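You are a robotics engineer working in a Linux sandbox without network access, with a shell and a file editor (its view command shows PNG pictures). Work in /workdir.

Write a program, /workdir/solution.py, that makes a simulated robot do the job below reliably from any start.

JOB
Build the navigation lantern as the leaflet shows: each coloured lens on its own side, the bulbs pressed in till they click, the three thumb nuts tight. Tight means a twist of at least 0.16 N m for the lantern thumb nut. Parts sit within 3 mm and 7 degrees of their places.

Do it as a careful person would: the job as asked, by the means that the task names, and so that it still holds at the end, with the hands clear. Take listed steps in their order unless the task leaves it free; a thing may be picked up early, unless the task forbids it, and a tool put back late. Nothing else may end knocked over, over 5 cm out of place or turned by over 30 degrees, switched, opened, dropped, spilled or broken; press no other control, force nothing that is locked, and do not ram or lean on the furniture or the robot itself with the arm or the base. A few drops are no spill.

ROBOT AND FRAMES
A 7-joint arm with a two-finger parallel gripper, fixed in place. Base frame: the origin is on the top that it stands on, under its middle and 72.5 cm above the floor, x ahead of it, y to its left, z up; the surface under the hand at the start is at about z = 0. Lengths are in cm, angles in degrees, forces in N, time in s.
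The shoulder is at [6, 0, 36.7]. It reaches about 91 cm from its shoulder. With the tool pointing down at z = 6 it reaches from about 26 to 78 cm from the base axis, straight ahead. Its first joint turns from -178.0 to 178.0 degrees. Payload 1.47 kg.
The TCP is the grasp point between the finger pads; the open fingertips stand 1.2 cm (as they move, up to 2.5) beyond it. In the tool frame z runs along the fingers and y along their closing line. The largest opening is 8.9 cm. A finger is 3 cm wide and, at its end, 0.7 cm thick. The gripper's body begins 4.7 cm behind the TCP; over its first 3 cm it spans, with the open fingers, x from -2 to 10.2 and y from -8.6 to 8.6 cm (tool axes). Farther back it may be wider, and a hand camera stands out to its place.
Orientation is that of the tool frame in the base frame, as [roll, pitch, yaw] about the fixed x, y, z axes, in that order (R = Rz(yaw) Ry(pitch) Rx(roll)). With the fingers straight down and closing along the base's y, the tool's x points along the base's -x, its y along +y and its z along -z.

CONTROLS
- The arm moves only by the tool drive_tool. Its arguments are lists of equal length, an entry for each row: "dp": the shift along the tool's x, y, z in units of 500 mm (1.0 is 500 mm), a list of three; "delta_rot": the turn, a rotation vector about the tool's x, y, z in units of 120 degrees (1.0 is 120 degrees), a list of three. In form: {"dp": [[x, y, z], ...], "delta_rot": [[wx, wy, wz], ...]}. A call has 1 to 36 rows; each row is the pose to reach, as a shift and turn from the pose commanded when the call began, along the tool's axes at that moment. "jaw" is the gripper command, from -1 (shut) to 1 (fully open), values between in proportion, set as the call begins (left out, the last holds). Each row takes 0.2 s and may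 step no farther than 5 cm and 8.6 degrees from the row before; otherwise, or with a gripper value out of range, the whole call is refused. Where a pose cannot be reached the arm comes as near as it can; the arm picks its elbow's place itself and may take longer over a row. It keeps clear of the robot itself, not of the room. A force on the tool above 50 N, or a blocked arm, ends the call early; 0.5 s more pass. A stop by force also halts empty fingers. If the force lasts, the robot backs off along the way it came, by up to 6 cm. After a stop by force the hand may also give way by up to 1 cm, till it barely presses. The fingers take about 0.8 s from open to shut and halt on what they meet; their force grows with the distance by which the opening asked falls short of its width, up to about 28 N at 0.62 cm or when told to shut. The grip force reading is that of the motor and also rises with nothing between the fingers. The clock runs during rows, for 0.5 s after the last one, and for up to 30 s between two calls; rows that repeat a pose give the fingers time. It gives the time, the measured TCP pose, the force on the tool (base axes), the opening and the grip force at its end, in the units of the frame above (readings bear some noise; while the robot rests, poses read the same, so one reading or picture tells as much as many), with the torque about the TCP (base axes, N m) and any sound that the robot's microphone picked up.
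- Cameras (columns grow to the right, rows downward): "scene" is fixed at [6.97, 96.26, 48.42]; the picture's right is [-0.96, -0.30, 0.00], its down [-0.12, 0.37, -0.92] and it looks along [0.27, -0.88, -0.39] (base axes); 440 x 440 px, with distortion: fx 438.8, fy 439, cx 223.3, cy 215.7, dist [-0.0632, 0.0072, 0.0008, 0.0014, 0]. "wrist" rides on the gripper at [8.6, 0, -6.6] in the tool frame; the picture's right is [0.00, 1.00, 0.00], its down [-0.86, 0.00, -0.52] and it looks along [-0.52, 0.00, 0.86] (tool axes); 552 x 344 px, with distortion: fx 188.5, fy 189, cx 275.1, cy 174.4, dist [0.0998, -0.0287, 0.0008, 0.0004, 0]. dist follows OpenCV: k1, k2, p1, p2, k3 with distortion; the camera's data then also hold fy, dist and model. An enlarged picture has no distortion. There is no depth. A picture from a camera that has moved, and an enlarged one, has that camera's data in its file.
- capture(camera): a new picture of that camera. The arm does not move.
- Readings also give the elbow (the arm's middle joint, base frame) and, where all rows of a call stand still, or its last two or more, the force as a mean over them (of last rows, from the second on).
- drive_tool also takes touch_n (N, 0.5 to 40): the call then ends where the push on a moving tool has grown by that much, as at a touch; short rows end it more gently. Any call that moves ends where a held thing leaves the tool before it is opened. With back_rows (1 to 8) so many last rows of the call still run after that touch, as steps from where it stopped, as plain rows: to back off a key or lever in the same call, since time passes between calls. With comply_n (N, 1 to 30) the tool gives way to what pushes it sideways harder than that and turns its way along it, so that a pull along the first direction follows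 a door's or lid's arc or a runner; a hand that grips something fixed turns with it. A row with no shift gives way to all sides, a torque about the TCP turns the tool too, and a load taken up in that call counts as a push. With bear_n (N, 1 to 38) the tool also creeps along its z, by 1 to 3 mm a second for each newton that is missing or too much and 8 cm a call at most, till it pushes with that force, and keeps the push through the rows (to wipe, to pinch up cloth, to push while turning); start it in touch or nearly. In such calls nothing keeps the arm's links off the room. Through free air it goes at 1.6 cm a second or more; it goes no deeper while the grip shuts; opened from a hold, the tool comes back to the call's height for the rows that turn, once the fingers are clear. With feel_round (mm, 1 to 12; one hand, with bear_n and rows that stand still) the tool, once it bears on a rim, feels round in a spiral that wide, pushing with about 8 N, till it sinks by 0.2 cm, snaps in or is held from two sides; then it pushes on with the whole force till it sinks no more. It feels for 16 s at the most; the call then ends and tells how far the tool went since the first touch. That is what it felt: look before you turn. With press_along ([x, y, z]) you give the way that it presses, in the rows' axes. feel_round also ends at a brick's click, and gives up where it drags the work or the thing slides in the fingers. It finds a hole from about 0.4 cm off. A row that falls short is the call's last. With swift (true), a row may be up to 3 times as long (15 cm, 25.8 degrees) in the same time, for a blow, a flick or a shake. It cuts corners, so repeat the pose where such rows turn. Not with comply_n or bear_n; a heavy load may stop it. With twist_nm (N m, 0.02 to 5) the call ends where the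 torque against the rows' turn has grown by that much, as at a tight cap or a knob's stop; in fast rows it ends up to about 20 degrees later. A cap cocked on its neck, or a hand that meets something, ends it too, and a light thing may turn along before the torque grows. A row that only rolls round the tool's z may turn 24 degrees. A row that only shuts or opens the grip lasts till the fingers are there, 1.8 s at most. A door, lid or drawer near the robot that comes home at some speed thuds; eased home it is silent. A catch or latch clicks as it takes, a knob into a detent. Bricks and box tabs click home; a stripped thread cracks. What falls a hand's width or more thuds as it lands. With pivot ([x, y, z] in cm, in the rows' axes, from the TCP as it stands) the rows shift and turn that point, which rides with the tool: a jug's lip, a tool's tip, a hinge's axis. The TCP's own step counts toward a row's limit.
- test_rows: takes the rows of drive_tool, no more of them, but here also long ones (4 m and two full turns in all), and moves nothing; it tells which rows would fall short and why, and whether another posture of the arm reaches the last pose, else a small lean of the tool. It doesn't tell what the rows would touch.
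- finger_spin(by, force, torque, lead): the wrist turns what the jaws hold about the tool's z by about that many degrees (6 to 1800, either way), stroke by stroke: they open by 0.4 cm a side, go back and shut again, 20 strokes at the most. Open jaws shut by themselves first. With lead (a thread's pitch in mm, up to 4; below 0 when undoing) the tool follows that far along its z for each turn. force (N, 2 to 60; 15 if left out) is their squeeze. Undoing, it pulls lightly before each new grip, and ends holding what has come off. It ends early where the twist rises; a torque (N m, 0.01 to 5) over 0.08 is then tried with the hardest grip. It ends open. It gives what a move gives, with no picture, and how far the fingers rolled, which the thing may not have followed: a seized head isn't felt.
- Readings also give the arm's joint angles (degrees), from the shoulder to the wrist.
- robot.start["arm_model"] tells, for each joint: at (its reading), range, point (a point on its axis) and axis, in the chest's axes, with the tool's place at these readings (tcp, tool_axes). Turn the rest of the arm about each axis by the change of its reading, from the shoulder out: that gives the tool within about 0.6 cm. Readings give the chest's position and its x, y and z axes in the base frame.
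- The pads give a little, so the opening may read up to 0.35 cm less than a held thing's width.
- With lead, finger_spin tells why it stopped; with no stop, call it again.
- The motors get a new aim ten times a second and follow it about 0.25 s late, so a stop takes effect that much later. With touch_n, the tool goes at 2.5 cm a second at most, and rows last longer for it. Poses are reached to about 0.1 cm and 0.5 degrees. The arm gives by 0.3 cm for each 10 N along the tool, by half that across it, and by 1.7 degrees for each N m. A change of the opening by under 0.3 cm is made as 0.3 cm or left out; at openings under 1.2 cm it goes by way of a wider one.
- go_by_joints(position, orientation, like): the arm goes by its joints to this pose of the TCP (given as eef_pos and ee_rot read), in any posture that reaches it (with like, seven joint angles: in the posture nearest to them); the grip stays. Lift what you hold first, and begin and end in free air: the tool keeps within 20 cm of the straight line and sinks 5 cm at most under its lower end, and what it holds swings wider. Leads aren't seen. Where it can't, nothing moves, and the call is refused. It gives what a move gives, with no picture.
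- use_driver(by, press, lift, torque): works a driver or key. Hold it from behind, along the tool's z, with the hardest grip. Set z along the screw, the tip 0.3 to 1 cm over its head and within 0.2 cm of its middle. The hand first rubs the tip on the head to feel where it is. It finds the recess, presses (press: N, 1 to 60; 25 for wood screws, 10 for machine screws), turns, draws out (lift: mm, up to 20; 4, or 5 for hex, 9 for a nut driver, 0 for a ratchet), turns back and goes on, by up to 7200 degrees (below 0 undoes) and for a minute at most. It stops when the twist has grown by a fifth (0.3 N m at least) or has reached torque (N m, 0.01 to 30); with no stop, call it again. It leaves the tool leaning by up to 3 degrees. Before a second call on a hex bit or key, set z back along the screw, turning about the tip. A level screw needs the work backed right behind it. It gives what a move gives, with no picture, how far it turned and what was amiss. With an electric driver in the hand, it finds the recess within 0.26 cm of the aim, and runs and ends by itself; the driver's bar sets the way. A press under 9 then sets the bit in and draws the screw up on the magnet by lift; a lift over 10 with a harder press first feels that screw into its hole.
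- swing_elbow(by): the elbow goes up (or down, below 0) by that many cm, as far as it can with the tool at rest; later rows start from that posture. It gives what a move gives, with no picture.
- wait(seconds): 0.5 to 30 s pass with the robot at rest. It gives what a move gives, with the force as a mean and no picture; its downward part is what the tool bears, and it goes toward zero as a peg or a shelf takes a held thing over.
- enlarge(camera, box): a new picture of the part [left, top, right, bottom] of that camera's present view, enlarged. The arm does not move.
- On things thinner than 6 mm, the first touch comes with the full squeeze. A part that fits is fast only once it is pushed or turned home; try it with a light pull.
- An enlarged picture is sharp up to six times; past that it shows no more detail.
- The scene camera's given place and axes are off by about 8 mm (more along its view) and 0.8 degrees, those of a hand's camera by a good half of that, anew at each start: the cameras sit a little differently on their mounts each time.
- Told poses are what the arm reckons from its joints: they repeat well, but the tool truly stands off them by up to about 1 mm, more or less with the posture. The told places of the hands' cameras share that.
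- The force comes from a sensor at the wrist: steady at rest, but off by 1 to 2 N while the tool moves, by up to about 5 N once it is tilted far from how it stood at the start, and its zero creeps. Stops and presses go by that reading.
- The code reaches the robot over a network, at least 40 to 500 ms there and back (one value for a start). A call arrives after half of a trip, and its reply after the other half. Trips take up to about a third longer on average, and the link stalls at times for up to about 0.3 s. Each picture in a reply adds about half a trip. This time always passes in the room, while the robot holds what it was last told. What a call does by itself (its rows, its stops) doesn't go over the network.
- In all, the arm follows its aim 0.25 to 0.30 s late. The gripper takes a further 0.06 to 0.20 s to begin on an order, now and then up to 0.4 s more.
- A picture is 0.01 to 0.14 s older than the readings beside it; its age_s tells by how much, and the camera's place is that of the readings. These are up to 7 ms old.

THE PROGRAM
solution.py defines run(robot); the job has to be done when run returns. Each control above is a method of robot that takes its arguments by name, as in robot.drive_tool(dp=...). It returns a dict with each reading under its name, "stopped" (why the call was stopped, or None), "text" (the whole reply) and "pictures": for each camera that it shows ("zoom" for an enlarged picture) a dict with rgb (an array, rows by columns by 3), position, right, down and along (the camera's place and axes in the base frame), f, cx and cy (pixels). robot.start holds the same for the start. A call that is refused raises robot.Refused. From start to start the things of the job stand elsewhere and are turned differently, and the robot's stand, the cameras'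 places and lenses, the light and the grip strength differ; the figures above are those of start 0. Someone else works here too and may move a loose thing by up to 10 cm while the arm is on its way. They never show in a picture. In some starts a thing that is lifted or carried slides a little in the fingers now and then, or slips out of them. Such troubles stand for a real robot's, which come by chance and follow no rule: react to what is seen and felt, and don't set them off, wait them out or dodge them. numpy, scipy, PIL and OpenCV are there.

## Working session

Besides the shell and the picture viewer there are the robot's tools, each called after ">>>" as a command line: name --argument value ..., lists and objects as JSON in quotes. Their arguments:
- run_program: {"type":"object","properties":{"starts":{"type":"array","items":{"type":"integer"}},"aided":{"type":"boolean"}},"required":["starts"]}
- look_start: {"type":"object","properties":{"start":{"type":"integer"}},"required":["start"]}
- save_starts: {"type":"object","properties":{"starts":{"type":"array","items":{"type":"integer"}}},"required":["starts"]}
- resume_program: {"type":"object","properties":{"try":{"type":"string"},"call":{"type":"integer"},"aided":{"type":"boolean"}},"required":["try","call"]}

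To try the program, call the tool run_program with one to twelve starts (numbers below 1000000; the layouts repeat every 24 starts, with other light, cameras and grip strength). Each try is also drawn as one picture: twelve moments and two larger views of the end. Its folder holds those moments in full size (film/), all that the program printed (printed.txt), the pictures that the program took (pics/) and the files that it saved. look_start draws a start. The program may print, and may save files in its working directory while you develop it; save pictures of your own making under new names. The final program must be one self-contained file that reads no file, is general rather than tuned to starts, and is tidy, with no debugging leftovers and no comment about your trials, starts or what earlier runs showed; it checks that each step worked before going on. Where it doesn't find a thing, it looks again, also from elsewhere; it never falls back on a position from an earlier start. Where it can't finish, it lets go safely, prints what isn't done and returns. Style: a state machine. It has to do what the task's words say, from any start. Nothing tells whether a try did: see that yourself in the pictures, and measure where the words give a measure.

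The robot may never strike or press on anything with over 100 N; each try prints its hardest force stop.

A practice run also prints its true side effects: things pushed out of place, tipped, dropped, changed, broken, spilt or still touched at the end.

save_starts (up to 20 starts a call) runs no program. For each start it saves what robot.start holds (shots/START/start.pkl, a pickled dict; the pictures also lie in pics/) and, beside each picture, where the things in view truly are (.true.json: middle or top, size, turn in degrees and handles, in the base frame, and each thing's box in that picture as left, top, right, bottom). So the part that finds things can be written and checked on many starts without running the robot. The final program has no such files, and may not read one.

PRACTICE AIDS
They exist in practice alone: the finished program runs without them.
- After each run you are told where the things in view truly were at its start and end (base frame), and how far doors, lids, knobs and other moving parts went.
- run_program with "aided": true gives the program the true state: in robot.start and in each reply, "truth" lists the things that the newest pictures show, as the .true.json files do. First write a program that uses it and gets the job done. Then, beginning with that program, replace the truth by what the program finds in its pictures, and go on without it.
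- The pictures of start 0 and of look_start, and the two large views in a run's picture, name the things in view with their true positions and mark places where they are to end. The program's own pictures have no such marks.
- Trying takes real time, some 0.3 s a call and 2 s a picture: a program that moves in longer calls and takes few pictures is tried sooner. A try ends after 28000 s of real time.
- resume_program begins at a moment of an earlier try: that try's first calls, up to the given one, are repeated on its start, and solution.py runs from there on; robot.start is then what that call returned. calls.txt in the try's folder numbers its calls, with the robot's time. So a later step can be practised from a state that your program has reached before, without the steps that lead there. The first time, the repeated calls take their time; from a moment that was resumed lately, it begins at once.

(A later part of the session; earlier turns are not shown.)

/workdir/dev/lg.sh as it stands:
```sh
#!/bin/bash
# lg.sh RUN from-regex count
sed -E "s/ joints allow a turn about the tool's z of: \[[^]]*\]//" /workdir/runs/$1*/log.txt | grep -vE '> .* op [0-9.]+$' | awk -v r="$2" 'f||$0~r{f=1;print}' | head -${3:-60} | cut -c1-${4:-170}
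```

```bash
cd /workdir && cat src/k_* src/l_* dev/debug.py dev/rp.py dev/rs.py dev/pl.py dev/ov.py dev/off.py
```

```text
# ----------------------------------------------------------------------------------------------------------- hand

IN_HAND = (0.1, 0.1, 0.15, 1, 3, 1)
SLIDES = [rigid((x, 0, z), (0, lean, 0)) for x in (0, -0.4, 0.4) for z in (0, -0.4, 0.4, 0.8)
          for lean in (0, -12, 12, -25, 25)]


class Hand:
    """Takes parts up and puts them down."""

    def __init__(self, mover):
        self.mover, self.arm, self.camera = mover, mover.arm, mover.camera

    def picture_of(self, shape, pose):
        return self.camera.shoot(apply(pose, shape.middle), 1.15 * shape.radius + 1.2)

    def reach_for(self, thing, grasp, grip):
        """Brings the open fingers down round a part, after a last look at it."""
        self.arm.jaw(jaw_room(grip))
        self.mover.travel(lifted(thing.pose @ grasp, APPROACH))
        picture, obstacles = self.picture_of(thing.shape, thing.pose), self.mover.obstacles(thing)
        pose = fit(thing.shape, thing.pose, [picture], (0.2, 0.2, 0.03, 0.3, 0.3, 0.5), 0.25, obstacles=obstacles)
        score, moved = support(thing.shape, pose, [picture], obstacles), unlikeness(thing.shape, pose, thing.pose)
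        DEBUG.note('last look', thing.shape, pose, [picture], score, (pose - thing.pose)[:3, 3])  # DEBUG
        if score < 0.35 or moved > 0.4:
            raise Setback(f'the {thing.shape.name} is not where it was')
        thing.pose = pose
        self.arm.drive([lifted(pose @ grasp, APPROACH - 0.5), pose @ grasp], touch_n=5)
        if gap(self.arm.aim, pose @ grasp)[0] > 0.25:
            raise Setback(f'the fingers met something on their way to the {thing.shape.name}')

    def pick(self, thing, move):
        self.reach_for(thing, move.grasp, move.grip)
        self.arm.jaw(squeeze(move.grip))
        taken = inv(self.arm.aim) @ thing.pose
        self.mover.held = Held(thing, taken, move.grip, taken)
        DEBUG.say('closed', self.arm.opening, move.grip.width, 'lean', leaning(self.arm.aim))  # DEBUG
        self.feel()
        if not self.arm.drive([lifted(self.arm.aim, APPROACH)], step=1.5):
            raise Setback(f'the {thing.shape.name} did not come up')

    def holds(self):
        return bool(self.mover.held) and self.arm.opening > squeeze(self.mover.held.grip) + 0.13

    def feel(self):
        if not self.holds():
            raise Setback(f'the {self.mover.held.thing.shape.name} is not in the fingers')

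    def measure(self):
        """Fits the held part's pose in the fingers to a picture, and tells if it has slid."""
        self.feel()
        thing, _, grip, taken = self.mover.held
        shape, obstacles = thing.shape, self.mover.obstacles()
        picture = self.picture_of(shape, self.arm.pose @ taken)
        tool = self.arm.pose
        if obstacles.hides(apply(tool @ taken, shape.cloud[::9]), picture.eye).mean() > 0.25:
            return False
        pads = tool @ shift(z=tip_reach(grip.width) - grip.depth)
        own = inv(pads) @ tool @ taken
        poses = [fit(shape, pads @ slide @ own, [picture], IN_HAND, 0.2, pads)
                 for slide in (SLIDES[:1] if shape is SCREEN else SLIDES)]
        scores = [support(shape, pose, [picture], obstacles) - 0.1 * min(1, unlikeness(shape, pose, tool @ taken))
                  for pose in poses]
        best = int(np.argmax(scores)) if max(scores) > scores[0] + 0.07 else 0
        DEBUG.note('in hand', shape, poses[best], [picture], scores[0], max(scores), best, (inv(pads) @ poses[best] @ inv(own))[:3, 3], turn_of(inv(pads) @ poses[best] @ inv(own)))  # DEBUG
        if scores[best] < 0.3:
            raise Setback(f'the {shape.name} cannot be made out in the fingers')
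        thing.pose, seen = poses[best], inv(tool) @ poses[best]
        slid = unlikeness(shape, seen, taken) > 0.3
        self.mover.held = Held(thing, seen, grip, seen if slid else taken)
        return slid

    def lower(self, goal, height, force):
        """Takes the held part to so high over the goal, or till it touches; tells how high over the goal it is."""
        held = self.mover.held
        self.arm.drive([shift(z=height) @ goal @ inv(held.pose)], step=0.5, touch_n=force)
        self.feel()
        held.thing.pose = self.arm.pose @ held.pose
        DEBUG.say('lower to', height, 'with', force, 'at', held.thing.pose[2, 3] - goal[2, 3], self.arm.force)  # DEBUG
        return held.thing.pose[2, 3] - goal[2, 3]

    def release(self, rise):
        """Opens the fingers and takes them up and away."""
        self.arm.jaw(max(jaw_room(self.mover.held.grip), self.arm.opening + 0.85))
        self.mover.held = None
        self.withdraw(rise)

    def withdraw(self, rise):
        self.arm.drive([lifted(self.arm.aim, rise)], step=2)


# -------------------------------------------------------------------------------------------------- state machine

class State(Enum):
    """Each state is handled by the builder's method of the same name, which gives the next state."""
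    SURVEY = 'survey'
    CHOOSE = 'choose'
    PICK = 'pick'
    CARRY = 'carry'
    SEAT = 'seat'
    PARK = 'park'
    CHECK = 'check'
    PRESS = 'press'
    RUN_DOWN = 'run_down'
    TIGHTEN = 'tighten'
    RECOVER = 'recover'
    DONE = 'done'


NUDGES = [np.eye(4)] + [rigid((x * k, y * k, 0), (0, 0, turn * k)) for k in (1, 2) for x, y, turn in (
    (0.1, 0, 0), (-0.1, 0, 0), (0, 0.1, 0), (0, -0.1, 0), (0, 0, 1), (0, 0, -1))]
TIGHTENING_TORQUE = 0.24
MOST_SETBACKS = 14


class Builder:
    def __init__(self, robot):
        self.arm = Arm(robot)
        self.mover = Mover(self.arm, Camera(robot, self.arm), [])
        self.scout, self.hand = Scout(self.mover), Hand(self.mover)
        self.planner = Planner(self.mover, self.scout)
        self.seated, self.last_seen, self.tight = [], [], []
        self.thing = self.move = self.goals = self.goal = None
        self.surveyed = False
        self.counts = Counter()

    def run(self):
        state = State.SURVEY
        state = DEBUG.resume(self) or state  # DEBUG
        try:
            while state is not State.DONE:
                DEBUG.say('==', state.name, len(self.seated))  # DEBUG
                try:
                    state = getattr(self, state.value)()
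                except (Setback, self.arm.robot.Refused) as setback:
                    print(f'Setback in {state.name}: {setback}')
                    DEBUG.say('SETBACK', setback); DEBUG.checkpoint(self, 'setback')  # DEBUG
                    if self.count('setbacks') > MOST_SETBACKS:
                        raise Stuck(setback) from None
                    state = State.RECOVER
            print('The lantern is built and its three nuts are tight.')
        except Stuck as reason:
            left = [step.shape.name for step in STEPS[len(self.seated):]] + ['tightening the nuts']
            print(f'Giving up: {reason}. Not done: {", ".join(left)}.')
        self.leave()

    def count(self, event):
        """Counts an event within the present step."""
        self.counts[event] += 1
        return self.counts[event]

    @property
    def step(self):
        return STEPS[len(self.seated)]

    def seats(self):
        return seat_goals(self.step, self.scout.all(self.step.carrier)[0])

    def loose(self, shape):
        return [thing for thing in self.scout.all(shape) if thing not in self.seated]

    def survey(self):
        self.scout.survey()
        self.surveyed = True
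        return State.CHOOSE

    def choose(self):
        """Finds a part for the next step, and a way to pick it up."""
        DEBUG.checkpoint(self, 'choose')  # DEBUG
        if len(self.seated) == len(STEPS):
            return State.RUN_DOWN
        shape = self.step.shape
        if not self.loose(shape):
            self.scout.hunt(shape, self.last_seen[-1:])
        parts = sorted(self.loose(shape), key=lambda thing: (thing is not self.thing, thing.tilt > 20,
                                                             awkwardness(thing.middle)))
        for self.thing in parts:
            if not self.scout.inspect(self.thing):
                self.last_seen.append(self.thing.middle)
                raise Setback(f'the {shape.name} has gone from its place')
            self.goals = self.seats()
            self.goal = min(self.goals.poses, key=lambda pose: unlikeness(shape, pose, self.thing.pose))
            if self.verdict(self.thing.pose) is not State.CHOOSE:
                return State.CHECK
            self.move = self.planner.plan(self.thing, self.goals)
            if self.move:
                return State.PICK
        for self.thing in parts:
            self.move = self.planner.shifting(self.thing)
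            if self.move:
                return State.PICK
        raise Setback(f'no way to grasp the {shape.name}')

    def pick(self):
        if self.count('picks') > 12:
            raise Stuck(f'the {self.thing.shape.name} was picked up many times in vain')
        self.counts['tries'] = 0
        self.hand.pick(self.thing, self.move)
        return State.CARRY

    def carry(self):
        """Takes the held part over its seat if the grasp allows, else over a place to set it down."""
        choices = []
        if self.knows_grasp():
            self.count('doubts')
            self.hand.measure()
            self.counts['doubts'] = 0
            choices += [self.seats()] * (self.counts['tries'] < len(NUDGES)) + [self.planner.parking(self.thing)]
        held = self.mover.held
        if self.move.goal[2, 3] < FLOOR_TOP - 0.3 and self.thing.shape is not SCREEN:
            choices.append(Goals(self.move.goal[None], np.zeros(1)))
        choices.append(self.planner.parking(self.thing, headings(self.arm.pose @ held.pose)))
        for self.goals in choices:
            self.goal = self.planner.placing(inv(held.pose), held.grip, self.goals, self.mover.obstacles(), -0.13)[1]
            if self.goal is not None:
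                self.mover.travel(shift(z=self.goals.rise) @ self.goal @ inv(held.pose))
                return State.SEAT if self.goals.carrier else State.PARK
        raise Setback(f'no place for the {self.thing.shape.name}')

    def knows_grasp(self):
        return not self.move.grip.play and self.counts['doubts'] < 2

    def sight(self):
        """The shift of the seat as it is seen from here."""
        carrier = self.goals.carrier
        shape = CUP_RINGS if carrier.shape is PARTS_BOARD else SOCKETS if len(self.seated) < 9 else carrier.shape
        picture = self.mover.camera.shoot(apply(carrier.pose, shape.edges[:, :3].mean(0)), 5 if shape is SOCKETS else 11)
        obstacles = Obstacles([thing for thing in self.mover.things if thing is not carrier])
        pose = fit(shape, carrier.pose, [picture], (0.15, 0.15, 0.01, 0, 0, 0.3), 0.2, obstacles=obstacles)
        score = support(shape, pose, [picture], obstacles)
        DEBUG.note('sight', shape, pose, [picture], score, (pose - carrier.pose)[:3, 3], turn_of(pose @ inv(carrier.pose)))  # DEBUG
        return np.eye(4) if shape is BASE or score < 0.3 else pose @ inv(carrier.pose)

    def seat(self):
        """Lines the held part up with its seat by sight, and feels it in."""
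        shape, entry, home, hand = self.thing.shape, self.goals.entry, self.goals.home, self.hand
        for height in (entry + 0.7, entry + 0.4):
            if hand.measure():
                return State.CARRY
            goal = self.sight() @ self.goal
            frame = rigid(goal[:3, 3]) @ spin(bearing(self.arm.aim[:3, 1]) + 90)
            goal = frame @ NUDGES[self.counts['tries'] % len(NUDGES)] @ inv(frame) @ goal
            if hand.lower(goal, height, 4) > height + 0.25:
                raise Setback(f'the {shape.name} met something over its seat')
        if shape is BULB:
            height = hand.lower(goal, -0.3, 22)
            if 'snap' not in self.arm.text and height < home:
                height = hand.lower(goal, -0.5, 36)
        else:
            height = hand.lower(goal, max(entry - 0.8, -0.15), 3)
            if height < entry - 0.2:
                height = hand.lower(goal, -0.15, 3 if shape is NUT else 7)
        if height > home:
            hand.withdraw(entry + 0.7 - height)
            return State.SEAT if self.count('tries') < len(NUDGES) else State.CARRY
        hand.release(APPROACH)
        self.thing.pose = self.goal
        return State.CHOOSE if self.goals.carrier.shape is PARTS_BOARD else State.CHECK

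    def park(self):
        """Sets the held part down on a board, to grasp it anew."""
        if self.knows_grasp() and self.hand.measure():
            return State.CARRY
        self.hand.lower(self.goal, -0.3 if self.goal[2, 3] < 1 else 0.0, 3)
        self.hand.release(APPROACH)
        self.counts['doubts'] = 0
        return State.CHOOSE

    def verdict(self, pose):
        """What a part in that pose calls for: CHECK if it sits in its seat, PRESS if it stands in it, else CHOOSE."""
        shape = self.thing.shape
        off = apply(pose, shape.middle) - apply(self.goal, shape.middle)
        if shape is BULB and norm(off[:2]) < 0.35 and 0.25 < off[2] < 1.3:
            return State.PRESS
        return State.CHECK if unlikeness(shape, pose, self.goal) < (0.8 if shape is NUT else 0.3) else State.CHOOSE

    def check(self):
        """Looks whether the part sits in its seat: from where the hand is, and in doubt from two sides."""
        thing, shape = self.thing, self.thing.shape
        picture, obstacles = self.hand.picture_of(shape, self.goal), self.mover.obstacles(thing)
        pose = fit(shape, self.goal, [picture], (0.1, 0.1, 0.2, 2, 2, 2), 0.25, obstacles=obstacles)
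        score = support(shape, pose, [picture], obstacles)
        DEBUG.note('check', shape, pose, [picture], score, (pose - self.goal)[:3, 3], unlikeness(shape, pose, self.goal))  # DEBUG
        if score < 0.5 or unlikeness(shape, pose, self.goal) > 0.2 or shape is DECK:
            if not self.scout.inspect(thing):
                self.last_seen.append(thing.middle)
                raise Setback(f'the {shape.name} is not in its seat')
            pose = thing.pose
        if self.verdict(pose) is State.PRESS:
            return State.PRESS
        if self.verdict(pose) is State.CHOOSE:
            raise Setback(f'the {shape.name} does not sit right')
        thing.pose = pose if shape in (DECK, NUT) else self.goal
        self.seated.append(thing)
        self.counts.clear()
        return State.CHOOSE

    def press(self):
        """Presses a bulb that stands in its socket home with the fingertips."""
        if self.count('presses') > 3:
            raise Stuck('a bulb does not click home')
        grip = Grip(None, None, 0.0, 0.0)
        grasp = shift(z=BULB.cloud[:, 2].max() + tip_reach(0)) @ DOWN
        goal = self.planner.placing(grasp, grip, self.seats(), self.mover.obstacles(self.thing))[1]
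        if goal is None:
            raise Setback('no way to press the bulb')
        self.arm.jaw(0)
        self.mover.travel(shift(z=3) @ goal @ grasp)
        self.arm.drive([shift(z=-0.8) @ goal @ grasp], step=0.4, touch_n=38)
        self.hand.withdraw(APPROACH)
        return State.CHECK

    def turn_nut(self, nut, angle):
        """Screws a nut on by about that angle or till it is tight: how far it turned, and whether it is tight."""
        grip = NUT.grips[0]
        nut.pose = rigid(nut.pose[:3, 3])
        self.hand.reach_for(nut, self.planner.screwing(nut, grip), grip)
        turned, tight = 0.0, False
        while turned < angle - 20 and not tight:
            rolled, tight = self.arm.screw(min(angle - turned, 1000), TIGHTENING_TORQUE)
            DEBUG.say('screwed', rolled, tight, self.arm.pose[:3, 3])  # DEBUG
            if rolled < 5 and not tight:
                raise Setback('the fingers did not turn the nut')
            turned += rolled
        nut.pose = shift(z=-THREAD_PITCH * turned / 360) @ nut.pose
        self.hand.withdraw(APPROACH)
        return turned, tight

    def run_down(self):
        """Runs the nuts down till just over the top, which one nut alone would tip."""
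        for nut in self.scout.all(NUT):
            if not self.scout.inspect(nut):
                raise Stuck('a nut has left its rod')
            play = nut.middle[2] - NUT.middle[2] - NUT_SEAT
            if play > 0.2:
                self.turn_nut(nut, (play - 0.08) / THREAD_PITCH * 360)
                return State.RUN_DOWN
        return State.TIGHTEN

    def tighten(self):
        """Tightens the nuts in turn, till none of the three turns any more."""
        nuts = self.scout.all(NUT)
        turns = self.count('turns')
        if turns > 24:
            raise Stuck('the nuts do not come tight')
        turned, tight = self.turn_nut(nuts[turns % 3], 360)
        self.tight = self.tight + [turned] if tight and turned < 30 else [turned] * tight
        return State.DONE if len(self.tight) == 3 else State.TIGHTEN

    def recover(self):
        """Takes the hand up, and goes on with what it holds or starts the step anew."""
        self.arm.rest()
        if self.mover.held and not self.hand.holds():
            self.thing.pose = self.arm.pose @ self.mover.held.pose
            self.last_seen.append(self.thing.middle)
            self.mover.things.remove(self.thing)
            self.mover.held = None
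        if self.arm.aim[2, 3] < 22:
            self.hand.withdraw(APPROACH)
        return State.CARRY if self.mover.held else State.CHOOSE if self.surveyed else State.SURVEY

    def leave(self):
        """Sets down whatever is still held, and takes the hand clear."""
        self.hand.withdraw(6)


def run(robot):
    Builder(robot).run()


class DEBUG:
    import pickle, time
    count, trace, clock, t0, quiet = 0, [], 0, time.time(), False

    @classmethod
    def number(c):
        c.count += 1
        return c.count - 1

    @classmethod
    def fmt(c, v):
        if isinstance(v, np.ndarray) and v.shape == (4, 4):
            return '(%.2f %.2f %.2f|h%.1f t%.1f)' % (*v[:3, 3], bearing(v[:3, 0]), angle_between(v[:3, 2], UP))
        if isinstance(v, np.ndarray):
            return '[' + ' '.join('%.3g' % (round(x, 2) + 0) for x in v.ravel()) + ']'
        return '%.2f' % v if isinstance(v, float) else str(v)

    @classmethod
    def say(c, *a):
        if not c.quiet:
            with open('log.txt', 'a') as f:
                f.write('%d/%d ' % (c.clock, c.time.time() - c.t0) + ' '.join(map(c.fmt, a)) + '\n')

    @classmethod
    def note(c, label, shape, pose, pictures, *a):
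        if c.quiet:
            return
        c.say('#%d' % len(c.trace), label, shape.name, pose, *a)
        c.trace.append((label, shape.name, pose, [(p.number, p.told, p.f, p.centre, p.tool, p.opening) for p in pictures], pictures[0].camera.correction))
        c.pickle.dump(c.trace, open('trace.pkl', 'wb'))

    @classmethod
    def reply(c, r):
        c.clock = r.get('clock', c.clock)
        known = ('clock', 'eef_pos', 'ee_rot', 'ft_force', 'wrist_torque', 'opening', 'gripper_force', 'joint angles', 'elbow', 'chest', 'mean force', 'picture', 'text', 'arm_model', 'truth', 'joints allow')
        odd = [(k + ': ' + str(v))[:70] for k, v in r.items() if not k.startswith(known) and v is not None]
        if odd:
            c.say('   >', np.array(r['eef_pos']), 'F', np.array(r['ft_force']), 'op', r['opening'], *odd)

    points, RESUME = [], None

    @classmethod
    def checkpoint(c, b, why):
        m = b.mover; ts = m.things; ix = lambda t: ts.index(t) if t in ts else None
        c.points.append(dict(why=why, clock=c.clock, things=[(t.shape.name, t.pose) for t in ts], seated=[ix(t) for t in b.seated], thing=ix(b.thing),
                             mounts=list(m.camera.mounts), mount=m.camera.mount, correction=m.camera.correction, aim=b.arm.aim, opening=b.arm.opening, joints=b.arm.joints,
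                             held=m.held and (ix(m.held.thing), m.held.pose, tuple(m.held.grip)), last_seen=list(b.last_seen)))
        c.say('checkpoint', len(c.points) - 1)
        c.pickle.dump(c.points, open('points.pkl', 'wb'))

    @classmethod
    def restore(c, b, p):
        by = {v.name: v for v in globals().values() if isinstance(v, Shape)}
        m = b.mover; m.things[:] = [Thing(by[n], pose) for n, pose in p['things']]
        b.seated = [m.things[i] for i in p['seated']]; b.thing = None if p['thing'] is None else m.things[p['thing']]
        m.camera.mounts, m.camera.mount, m.camera.correction = p['mounts'], p['mount'], p['correction']
        b.arm.aim, b.last_seen, b.surveyed = p['aim'], p['last_seen'], True

    @classmethod
    def resume(c, b):
        if c.RESUME:
            c.restore(b, c.pickle.loads(c.RESUME))
            return State.CHOOSE
from off import *
import pickle
class R:
    class Refused(Exception): pass
def builder(run,k):
    d=glob.glob(f'/workdir/runs/{run}')[0]; s=int(d.split('start')[-1])
    r=R(); r.start=pickle.load(open(f'/workdir/shots/{s%24}/start.pkl','rb'))
    b=Builder(r); p=pickle.load(open(d+'/points.pkl','rb'))[k]; DEBUG.restore(b,p)
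    b.arm.pose=b.arm.aim; b.arm.joints=p['joints']; b.arm.opening=p['opening']
    if p['held']: i,pose,g=p['held']; b.mover.held=Held(b.mover.things[i],pose,Grip(*g),pose)
    return b
"""rs.py RUN checkpoint: builds a solution.py that resumes there, prints the call number"""
import sys,glob,pickle,re,os
d=glob.glob(f'/workdir/runs/{sys.argv[1]}')[0]; p=pickle.load(open(d+'/points.pkl','rb'))[int(sys.argv[2])]
os.system('/workdir/dev/mk.sh d')
open('/workdir/solution.py','a').write(f'\nDEBUG.RESUME={pickle.dumps(p)!r}\n')
print(p['why'],p['clock'],len(p['seated']))
for l in open(d+'/calls.txt'):
    m=re.findall(r'[\d.]+',l)
    if len(m)>1 and abs(float(m[1])-p['clock'])<1.5: print(l.strip()[:100])
from off import *
import pickle,sys
from multiprocessing import Pool
class R: pass
def world(s):
    r=R(); r.start=pickle.load(open(f'/workdir/shots/{s}/start.pkl','rb'))
    arm=Arm(r); cam=Camera(r,arm); things=[]; mv=Mover(arm,cam,things); sc=Scout(mv); pl=Planner(mv,sc)
    scen=pickle.load(open(f'/workdir/dev/scenery{s}.pkl','rb'))
    scen=list(scen.values()) if isinstance(scen,dict) else scen
    for sh,p in zip((BASE,LEAFLET,PARTS_BOARD,LENS_BOARD,BRUSH),scen):
        if not (s==11 and sh is BRUSH): things.append(Thing(sh,p[1] if isinstance(p,tuple) else p))
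    by={sh.name:sh for sh in STOCK}
    for n,p in pickle.load(open(f'/workdir/dev/parts{s}.pkl','rb')):
        sh=by.get(n) or NAMES[n]
        if sh is not SCREEN: things.append(Thing(sh,sh.standard(p)))
    pb=sc.all(PARTS_BOARD)[0]
    for x,y in HOLDERS: things.append(Thing(SCREEN,pb.pose@shift(x,y,BOARD_TOP)@spin(90)))
    return mv,sc,pl
def go(s):
    mv,sc,pl=world(s); out=[f'start {s} base '+DEBUG.fmt(sc.all(BASE)[0].pose)]; seated=[]
    for step in STEPS:
        seat=sc.all(step.carrier)[0].pose@step.seat; goals=seat_goals(step,sc.all(step.carrier)[0])
        loose=[t for t in sc.all(step.shape) if t not in seated]
        if not loose: out.append(f'  {step.shape.name} none'); continue
        th=loose[0]; msg=f'  {step.shape.name[:12]:12s} {DEBUG.fmt(th.pose)}'
        for k in range(4):
            t=time.time(); m=pl.plan(th,goals) or (msg:=msg+" ROUGH") and pl.shifting(th); dt=time.time()-t
            if m is None: msg+=f' NO PLAN {dt:.1f}s'; break
            done=any(np.allclose(m.goal,g) for g in goals.poses)
            msg+=f' | {"seat" if done else "park"} {leaning(th.pose@m.grasp):.0f}>{leaning(m.goal@m.grasp):.0f} {dt:.1f}s'
            th.pose=m.goal
            if done: break
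        th.pose=seat; seated.append(th); out.append(msg)
    return '\n'.join(out)
if __name__=='__main__':
    for o in Pool(2).imap(go,[int(a) for a in sys.argv[1:]] or STARTS): print(o)
"""ov.py RUN notes... : overlays; add r for raw"""
import sys; sys.path.insert(0,'/workdir/dev')
from off import *
import json
BY={v.name:v for v in list(globals().values()) if isinstance(v,Shape)}
def trace(run):
    d=glob.glob(f'/workdir/runs/{run}*')[0] if not os.path.isdir(f'/workdir/runs/{run}') else f'/workdir/runs/{run}'
    return d,pickle.load(open(d+'/trace.pkl','rb')),sorted(glob.glob(d+'/pics/*_zoom.png'),key=lambda f:int(os.path.basename(f).split('_')[0]))
def note(tr,k):
    d,t,files=tr; label,name,pose,pics,corr=t[k][:5]; cam=Cam(); cam.correction=corr; out=[]
    for n,told,f,c,tool,op in pics:
        rgb=cv2.imread(files[n])[...,::-1].copy()
        p=Picture(dict(rgb=rgb,f=f,cx=c[0],cy=c[1],position=told[:3,3],right=told[:3,0],down=told[:3,1],along=told[:3,2]),cam,tool,op); p.rgb=rgb; out.append(p)
    return label,BY[name],pose,out
if __name__=='__main__':
    tr=trace(sys.argv[1]); ims=[]
    for a in sys.argv[2:]:
        label,shape,pose,pics=note(tr,int(a.rstrip('r')))
        for p in pics[:2]:
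            im=draw(p,[(shape,pose)] if pose is not None and 'r' not in a else [],1)
            if pose is not None and 'r' not in a:
                for x,y in outline(shape.edges,pose,p).pixels: cv2.circle(im,(int(round(x*8)),int(round(y*8))),9,(255,0,255),-1,cv2.LINE_AA,3)
            h,w=im.shape[:2]; im=im[:, max(0,(w-h)//2-20):(w+h)//2+20]
            im=cv2.resize(im,(round(im.shape[1]*330/h),330),interpolation=cv2.INTER_AREA); c=np.zeros((330,370,3),np.uint8); c[:,:min(370,im.shape[1])]=im[:,:370]
            cv2.putText(c,f'{a} {label}',(3,14),0,0.5,(255,255,0),1,cv2.LINE_AA); ims.append(c)
    cols=min(4,len(ims))
    while len(ims)%cols: ims.append(0*ims[0])
    cv2.imwrite('/workdir/pics/v.png',np.vstack([np.hstack(ims[i:i+cols]) for i in range(0,len(ims),cols)])[...,::-1])
import sys; sys.path.insert(0,'/workdir/dev')
from ld import *
from lib import *
import time
np.set_printoptions(suppress=True,linewidth=200,precision=3)
class Cam: pass
def pictures(s):
    data,truth,mount=load(s)
    cam=Cam(); cam.correction=np.eye(4)
    M=np.mean([inv(d['tool'])@told_pose(d['shot']) for d in data],0); cam.mount=rigid(M[:3,3],turn_of(M))
    out=[]
    for d in data:
        shot=dict(d['shot'],rgb=rgb(d)); p=Picture(shot,cam,told_pose(shot)@inv(cam.mount),d['opening']); p.rgb=shot['rgb']; p.tag=d['tag']; out.append(p)
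    f=f'/workdir/dev/cal{s}.pkl'
    if os.path.exists(f): cam.correction,cam.base=pickle.load(open(f,'rb'))
    return cam,out,truth
def draw(pic,items,k=1,crop=None):
    im=cv2.resize(pic.rgb,None,fx=k,fy=k,interpolation=cv2.INTER_CUBIC) if k!=1 else pic.rgb.copy()
    for shape,pose in items:
        for p in outline(shape.edges,pose,pic).pixels:
            x,y=np.round((p+0.5)*k-0.5).astype(int); im[max(y,0):y+1+(k>1),max(x,0):x+1+(k>1)]=(255,0,255)
    return im
def tri(*obs):
    A=np.zeros((3,3));b=np.zeros(3)
    for p,px in obs:
        d=unit(p.pose[:3,:3]@np.r_[(np.array(px)-p.centre)/p.f,1]); M=np.eye(3)-np.outer(d,d); A+=M; b+=M@p.eye
    return np.linalg.solve(A,b)
def ortho(p,frame,xs,ys,k):
    X,Y=np.meshgrid(np.arange(*xs,1/k),np.arange(*ys,1/k)); px=p.project(apply(frame,np.stack([X,Y,0*X],-1)))[0].astype(np.float32)
    return cv2.remap(p.rgb,px,None,cv2.INTER_CUBIC)
NAMES={'lantern base':BASE,'lantern bulb':BULB,'light screen':SCREEN,'red port lens':RED_LENS,'green starboard lens':GREEN_LENS,'white stern lens':WHITE_LENS,'middle deck':DECK,'round anchor lens':ROUND_LENS,'lantern top':TOP,'lantern thumb nut':NUT}
DEBUG.quiet=True
```

```bash
cd /workdir && ls runs | tail -8 && cat runs/023*start0/printed.txt | head -40; grep -n "SETBACK" runs/023*/log.txt | head -30; cat dev/t2.py
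```

```text
021_start0
021_start4
021_start6
022_start0
022_start4
022_start6
023_start0
023_start6
Setback in CHOOSE: no clear way for the arm
Setback in PICK: the bulb is not where it was
Setback in CHECK: no clear way for the arm
Setback in PICK: the fingers met something on their way to the light screen
Setback in PICK: the fingers met something on their way to the light screen
Setback in PICK: the fingers met something on their way to the light screen
Setback in PICK: the fingers met something on their way to the light screen
Setback in PICK: the fingers met something on their way to the light screen
Setback in PICK: the fingers met something on their way to the light screen
Setback in PICK: the fingers met something on their way to the light screen
Setback in PICK: the fingers met something on their way to the light screen
Setback in PICK: the fingers met something on their way to the light screen
Setback in PICK: the fingers met something on their way to the light screen
Setback in PICK: the fingers met something on their way to the light screen
Setback in PICK: the fingers met something on their way to the light screen
Giving up: the light screen was picked up many times in vain. Not done: light screen, green starboard lens, white stern lens, red port lens, middle deck, bulb, round anchor lens, lantern top, thumb nut, thumb nut, thumb nut, tightening the nuts.
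runs/023_start0/log.txt:55:123/148 SETBACK no clear way for the arm
runs/023_start0/log.txt:98:216/244 SETBACK the bulb is not where it was
runs/023_start0/log.txt:165:367/407 SETBACK no clear way for the arm
runs/023_start0/log.txt:201:422/464 SETBACK the fingers met something on their way to the light screen
runs/023_start0/log.txt:210:436/477 SETBACK the fingers met something on their way to the light screen
runs/023_start0/log.txt:219:451/489 SETBACK the fingers met something on their way to the light screen
runs/023_start0/log.txt:228:467/502 SETBACK the fingers met something on their way to the light screen
runs/023_start0/log.txt:237:482/515 SETBACK the fingers met something on their way to the light screen
runs/023_start0/log.txt:247:498/529 SETBACK the fingers met something on their way to the light screen
runs/023_start0/log.txt:256:513/542 SETBACK the fingers met something on their way to the light screen
runs/023_start0/log.txt:265:529/555 SETBACK the fingers met something on their way to the light screen
runs/023_start0/log.txt:274:543/569 SETBACK the fingers met something on their way to the light screen
runs/023_start0/log.txt:283:559/581 SETBACK the fingers met something on their way to the light screen
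runs/023_start0/log.txt:292:573/594 SETBACK the fingers met something on their way to the light screen
runs/023_start0/log.txt:301:588/606 SETBACK the fingers met something on their way to the light screen
runs/023_start6/log.txt:59:143/170 SETBACK no clear way for the arm
from rp import *
b=builder('023_start0',2); mv=b.mover; ob=mv.obstacles()
print(DEBUG.fmt(b.arm.aim),b.arm.joints,[round(mv.room(ob,lifted(b.arm.aim,h),b.arm.joints),2) for h in range(0,17,2)])
b=builder('023_start0',15); th=b.thing; m=b.planner.plan(th,b.seats()); pick=th.pose@m.grasp
print(DEBUG.fmt(pick), b.arm.chain.postures([pick,lifted(pick,4.5)]), b.arm.joints, b.arm.chain.low,b.arm.chain.high)
print(b.arm.robot.start['arm_model']['range'])
```

```bash
cd /workdir && dev/lg.sh 023_start6 '== CHOOSE 0' 130 160 2>/dev/null || ls runs/023*
```

```text
90/127 == CHOOSE 0
90/127 checkpoint 0
110/134 #36 inspect bulb (8.48 -26.54 0.95|h-1.5 t1.1) 0.85
110/136 == PICK 0
116/140 #37 last look bulb (8.55 -26.52 0.96|h-1.5 t0.0) 0.89 [0.04 0.03 0]
120/143 closed 1.60 1.60 lean 0.03
121/145 == CARRY 0
121/146 #38 in hand bulb (8.49 -26.49 5.46|h-1.5 t0.2) 0.71 0.71 0 [-0.03 0.05 0.01] [-0.32 0.3 0]
126/150 == SEAT 0
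126/152 #39 in hand bulb (34.06 -29.77 16.39|h-3.5 t0.3) 0.79 0.79 0 [-0.03 0.02 0.01] [-0.07 0.15 -0.01]
126/153 #40 sight sockets (36.23 -31.45 0.09|h86.5 t0.0) 0.92 [-0.09 -0.08 0] [0 0 -0.05]
135/160 lower to 1.85 with 4 at 1.91 [0.1 0 -0.6]
135/161 #41 in hand bulb (34.05 -29.68 5.49|h-3.5 t0.5) 0.82 0.82 0 [-0.03 -0.01 0] [-0.47 0.16 0]
135/163 #42 sight sockets (36.25 -31.43 0.09|h86.6 t0.0) 0.89 [-0.06 -0.05 0] [0 0 -0.01]
137/164 lower to 1.55 with 4 at 1.50 [0 -0.1 -0.4]
139/166 lower to -0.30 with 22 at 0.05 [-2.7 2.7 10.3]
140/167 lower to -0.50 with 36 at 0.05 [-3.2 4 16.8]
143/170 == CHECK 0
143/170 #43 check bulb (34.05 -29.76 3.64|h-3.5 t0.3) 0.91 [-0.03 -0.08 0.1] 0.14
143/170 == CHOOSE 1
143/170 checkpoint 1
143/170 SETBACK no clear way for the arm
143/170 checkpoint 2
143/170 == RECOVER 1
146/172 == CHOOSE 1
146/172 checkpoint 3
153/178 #44 inspect bulb (-3.38 -43.75 1.71|h84.0 t88.6) 0.82
153/179 == PICK 1
160/184 #45 last look bulb (-3.39 -43.83 1.71|h32.8 t88.6) 0.87 [-0.01 -0.08 0]
165/187 closed 1.57 1.60 lean 48.60
166/189 == CARRY 1
166/190 #46 in hand bulb (-3.40 -43.81 6.16|h29.8 t88.2) 0.81 0.81 0 [-0.09 -0.01 0.02] [-0.32 -0.25 0.27]
176/201 == PARK 1
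176/203 #47 in hand bulb (4.49 -42.22 5.46|h-120.1 t0.5) 0.72 0.72 0 [-0.12 0.07 0.05] [-0.42 -0.07 0.24]
180/207    > [5.27 -40.1 4.36] F [0.2 -0.1 0.8] op 1.57 stopped: stopped in row 10: the force on the tool changed by as much a stopped in row 10: the force on t
180/207 lower to -0.30 with 3 at 0.08 [0.2 -0.1 0.8]
182/210 == CHOOSE 1
182/210 checkpoint 4
194/220 #48 inspect bulb (4.34 -41.78 1.01|h-122.8 t0.7) 0.86
194/221 == PICK 1
201/226 #49 last look bulb (4.29 -41.83 1.02|h-122.8 t0.1) 0.85 [-0.03 -0.03 0]
206/230 closed 1.60 1.60 lean 0.13
207/232 == CARRY 1
207/234 #50 in hand bulb (4.25 -41.84 5.42|h-123.0 t0.3) 0.73 0.73 0 [-0.01 0.01 0.05] [0.07 -0.19 -0.01]
211/238 == SEAT 1
211/240 #51 in hand bulb (36.15 -34.04 16.43|h-63.5 t0.5) 0.78 0.78 0 [0 -0.02 0.05] [-0.1 0.18 0]
211/241 #52 sight sockets (36.28 -31.42 0.09|h86.6 t0.0) 0.79 [-0.03 -0.04 0] [0 0 0.02]
219/249 lower to 1.85 with 4 at 1.85 [-0.3 0.2 -0.5]
219/250 #53 in hand bulb (36.14 -34.25 5.44|h-63.0 t0.1) 0.81 0.81 0 [0.03 -0.03 0.01] [-0.08 0 0.01]
219/252 #54 sight sockets (36.27 -31.41 0.09|h86.6 t0.0) 0.65 [-0.05 -0.03 0] [0 0 0.03]
221/253 lower to 1.55 with 4 at 1.51 [-0.3 -0.2 -0.1]
223/255 lower to -0.30 with 22 at 0.08 [-2.6 1.7 8.3]
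224/256 lower to -0.50 with 36 at 0.07 [-3.2 3.3 13.5]
227/259 == CHECK 1
227/259 #55 check bulb (36.10 -34.27 3.67|h-63.4 t0.8) 0.91 [-0.05 -0.1 0.13] 0.17
227/259 == CHOOSE 2
227/259 checkpoint 5
233/265 #56 inspect bulb (22.32 -21.88 1.76|h-145.5 t86.2) 0.87
233/265 == PICK 2
240/270 #57 last look bulb (22.29 -21.97 1.76|h-77.7 t86.4) 0.82 [-0.03 -0.09 0]
245/273 closed 1.57 1.60 lean 36.36
246/275 == CARRY 2
246/276 #58 in hand bulb (22.31 -21.92 6.12|h-75.2 t85.7) 0.88 0.88 0 [0.04 -0.01 0.1] [0.12 0.71 0.12]
253/284 == PARK 2
253/285 #59 in hand bulb (4.37 -42.03 5.45|h-80.4 t1.1) 0.90 0.90 0 [0.06 -0.01 0.1] [0.1 -0.43 0.1]
257/289    > [3.93 -39.9 4.17] F [-0.5 -0.7 0] op 1.57 stopped: stopped in row 10: the force on the tool changed by as much a stopped in row 10: the force on th
257/289 lower to -0.30 with 3 at 0.21 [-0.5 -0.7 0]
260/292 == CHOOSE 2
260/292 checkpoint 6
266/298 #60 inspect bulb (4.38 -42.08 1.00|h14.5 t1.8) 0.69
266/299 == PICK 2
271/302 #61 last look bulb (4.33 -41.98 1.00|h14.5 t0.1) 0.84 [-0.03 0.05 0]
275/305 closed 1.60 1.60 lean 0.09
276/307 == CARRY 2
276/308 #62 in hand bulb (4.35 -41.90 5.49|h14.2 t0.1) 0.72 0.72 0 [-0.08 -0.03 0.1] [-0.06 -0.02 0.05]
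281/313 == SEAT 2
281/314 #63 in hand bulb (38.73 -30.01 16.48|h71.7 t0.6) 0.76 0.76 0 [-0.04 -0.04 0.06] [-0.39 0.02 0]
281/315 #64 sight sockets (36.25 -31.47 0.09|h86.4 t0.0) 0.87 [-0.07 -0.09 0] [0 0 -0.16]
288/322 lower to 1.85 with 4 at 1.80 [0 -0.3 -0.5]
288/323 #65 in hand bulb (38.78 -30.04 5.40|h71.6 t0.3) 0.80 0.80 0 [0.02 -0.05 -0.01] [-0.3 -0.23 0]
288/325 #66 sight sockets (36.27 -31.42 0.09|h86.6 t0.0) 0.42 [-0.04 -0.05 0] [0 0 0.01]
291/326 lower to 1.55 with 4 at 1.55 [0 -0.2 -0.4]
292/328 lower to -0.30 with 22 at 0.11 [-2 2.1 9.5]
293/329 lower to -0.50 with 36 at 0.10 [-4 3 15.1]
296/332 == CHECK 2
296/333 #67 check bulb (38.67 -30.07 3.65|h71.6 t0.5) 0.93 [-0.06 -0.11 0.1] 0.16
296/333 == CHOOSE 3
296/333 checkpoint 7
299/334 travel True [-93 -44 43 169 38 52 -24] [-56 -35 0 171 0 44 4]
304/339 #68 inspect light screen (19.54 -20.53 0.94|h0.2 t0.5) 0.78
304/340 == PICK 3
313/346 #69 last look light screen (19.54 -20.60 0.94|h-0.1 t0.1) 0.89 [-0.01 -0.05 0]
317/349 closed 0.29 0.30 lean 10.04
319/351 == CARRY 3
319/352 #70 in hand light screen (19.49 -20.52 5.49|h-0.0 t0.4) 0.85 0.85 0 [-0.04 -0.01 -0.04] [-0.13 -0.21 -0.02]
323/358 == SEAT 3
323/358 #71 in hand light screen (36.53 -28.66 16.44|h-93.5 t0.5) 0.66 0.66 0 [-0.03 0 -0.05] [-0.15 0.39 0.01]
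323/359 #72 sight sockets (36.29 -31.42 0.09|h86.6 t0.0) 0.54 [-0.03 -0.05 0] [0 0 0.01]
330/367 lower to 2.30 with 4 at 2.34 [0.1 -0.1 -0.3]
330/368 #73 in hand light screen (36.49 -28.62 5.86|h-93.4 t0.3) 0.84 0.84 0 [-0.03 -0.01 -0.06] [0 0.08 -0.02]
330/369 #74 sight sockets (36.29 -31.41 0.09|h86.5 t0.0) 0.54 [-0.02 -0.03 0] [0 0 -0.04]
332/370 lower to 2.00 with 4 at 1.92 [0.3 -0.3 -0.6]
333/372 lower to 0.80 with 3 at 0.72 [-0.3 0 -0.5]
335/374    > [36.4 -29.1 8.7] F [-0.7 -0.2 0.2] op 0.29 stopped: stopped in row 2: the force on the tool changed by as much as stopped in row 2: the force on th
335/374 lower to -0.15 with 7 at 0.06 [-0.7 -0.2 0.2]
337/377 == CHECK 3
337/378 #75 check light screen (36.52 -28.65 3.43|h-93.8 t0.2) 0.66 [0.04 -0.03 -0.06] 0.08
337/378 == CHOOSE 4
337/378 checkpoint 8
345/384 #76 inspect light screen (11.57 -20.54 0.91|h-180.0 t0.1) 0.82
345/385 == PICK 4
354/391 #77 last look light screen (11.53 -20.55 0.91|h179.9 t0.0) 0.90 [-0.03 -0.02 0]
358/395 closed 0.29 0.30 lean 10.01
360/398 == CARRY 4
360/399 #78 in hand light screen (11.52 -20.56 5.44|h-179.9 t0.5) 0.89 0.89 0 [-0.03 -0.02 -0.02] [-0.27 -0.53 -0.01]
364/405 == SEAT 4
364/406 #79 in hand light screen (33.60 -32.31 16.51|h-161.3 t0.1) 0.74 0.74 0 [-0.03 -0.02 -0.03] [0.02 -0.43 -0.04]
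364/407 #80 sight sockets (36.26 -31.46 0.09|h86.6 t0.0) 0.42 [-0.06 -0.09 0] [0 0 -0.01]
372/416 lower to 2.30 with 4 at 2.23 [-0.5 0.3 -0.4]
372/416 #81 in hand light screen (33.75 -32.33 5.76|h-160.8 t0.1) 0.80 0.80 0 [-0.02 -0.01 -0.04] [0.02 -0.31 0]
372/417 #82 sight sockets (36.38 -31.43 0.09|h86.5 t0.0) 0.32 [0.06 -0.05 0] [0 0 -0.07]
374/418 lower to 2.00 with 4 at 1.98 [-0.5 -0.1 -0.6]
375/420 lower to 0.80 with 3 at 0.73 [-0.3 0.1 -0.5]
376/422 lower to -0.15 with 7 at -0.02 [-1.9 0.6 3.3]
379/425 == CHECK 4
379/426 #83 check light screen (33.70 -32.27 3.48|h-161.4 t1.7) 0.53 [0 0.01 -0.01] 0.14
379/426 == CHOOSE 5
379/426 checkpoint 9
388/433 #84 inspect light screen (3.54 -20.54 0.94|h-0.3 t0.0) 0.76
388/434 == PICK 5
```

```bash
cd /workdir && sed -n 190,212p runs/023_start0/log.txt | cut -c1-330; cd dev; OMP_NUM_THREADS=1 python t2.py; grep -c . ../runs/023_start6/calls.txt; sed -n 1,8p ../runs/023_start0/calls.txt | cut -c1-200; ls ../runs/023_start0
```

```text
406/449    > [31.4 9.69 8.63] F [0.1 0.3 -0.2] op 0.29 stopped: stopped in row 2: the force on the tool changed by as much as stopped in row 2: the force on the tool changed by as much as was aske
406/449 lower to -0.15 with 7 at -0.04 [0.1 0.3 -0.2]
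408/452 == CHECK 4
408/452 #87 check light screen (31.39 9.41 3.32|h-68.6 t0.5) 0.58 [0.05 -0.01 -0.09] 0.11
408/452 == CHOOSE 5
408/452 checkpoint 14
413/455 travel True [-13 -38 -29 169 -18 57 21] [-38 -34 0 169 1 55 6]
417/459 #88 inspect light screen (20.37 -10.57 0.87|h-90.1 t0.0) 0.73
417/460 == PICK 5
421/463 #89 last look light screen (20.35 -10.54 0.86|h-90.0 t0.1) 0.74 [-0.02 0.03 0]
422/464    > [20.4 -10.3 9.99] F [0.1 0.2 -0.4] op 1.28 out of reach, approached as far as the arm can: row 2 (row 2: the arm 
422/464 SETBACK the fingers met something on their way to the light screen
422/464 checkpoint 15
422/464 == RECOVER 5
424/465 == CHOOSE 5
424/465 checkpoint 16
429/471 #90 inspect light screen (20.39 -10.59 0.92|h90.1 t0.2) 0.80
429/472 == PICK 5
435/476 #91 last look light screen (20.37 -10.58 0.91|h90.1 t0.1) 0.73 [-0.02 0.01 -0.01]
436/477    > [20.5 -10.3 10.2] F [0.1 0.2 0] op 1.28 out of reach, approached as far as the arm can: row 2 (row 2: the arm 
436/477 SETBACK the fingers met something on their way to the light screen
436/477 checkpoint 17
436/477 == RECOVER 5
(34.00 9.10 12.14|h-1.6 t179.8) [ 39.3  -5.  -22.6 164.4  -5.4  20.4  23.4] [np.float64(1.6), np.float64(1.65), np.float64(1.75), np.float64(1.97), 3.0, 3.0, 3.0, 3.0, 3.0]
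(20.36 -10.31 6.18|h-90.0 t170.0) (array([[-28.584,   2.002,   0.   , 176.199,  52.631,  11.012,   8.933],
       [-39.681, -20.195,   0.   , 181.368,  17.375,  26.391,  34.238]]), array([0.055, 0.98 ])) [-46.  -16.7  10.  180.5  27.3  24.8  27.9] [-169.  -54. -169.   12. -169.  -89. -171.] [169. 103. 169. 182. 169. 172. 171.]
[[-175.0, 175.0], [-116.0, 118.0], [-175.0, 175.0], [-3.0, 181.0], [-175.0, 175.0], [-95.0, 178.0], [-175.0, 175.0]]
632
1 1.0 s drive_tool
2 4.6 s go_by_joints
3 4.6 s enlarge
4 6.5 s go_by_joints
5 6.6 s enlarge
6 9.2 s go_by_joints
7 9.3 s enlarge
8 21.2 s drive_tool
calls.txt
film
film.png
log.txt
pics
points.pkl
printed.txt
solution.py
trace.pkl
```

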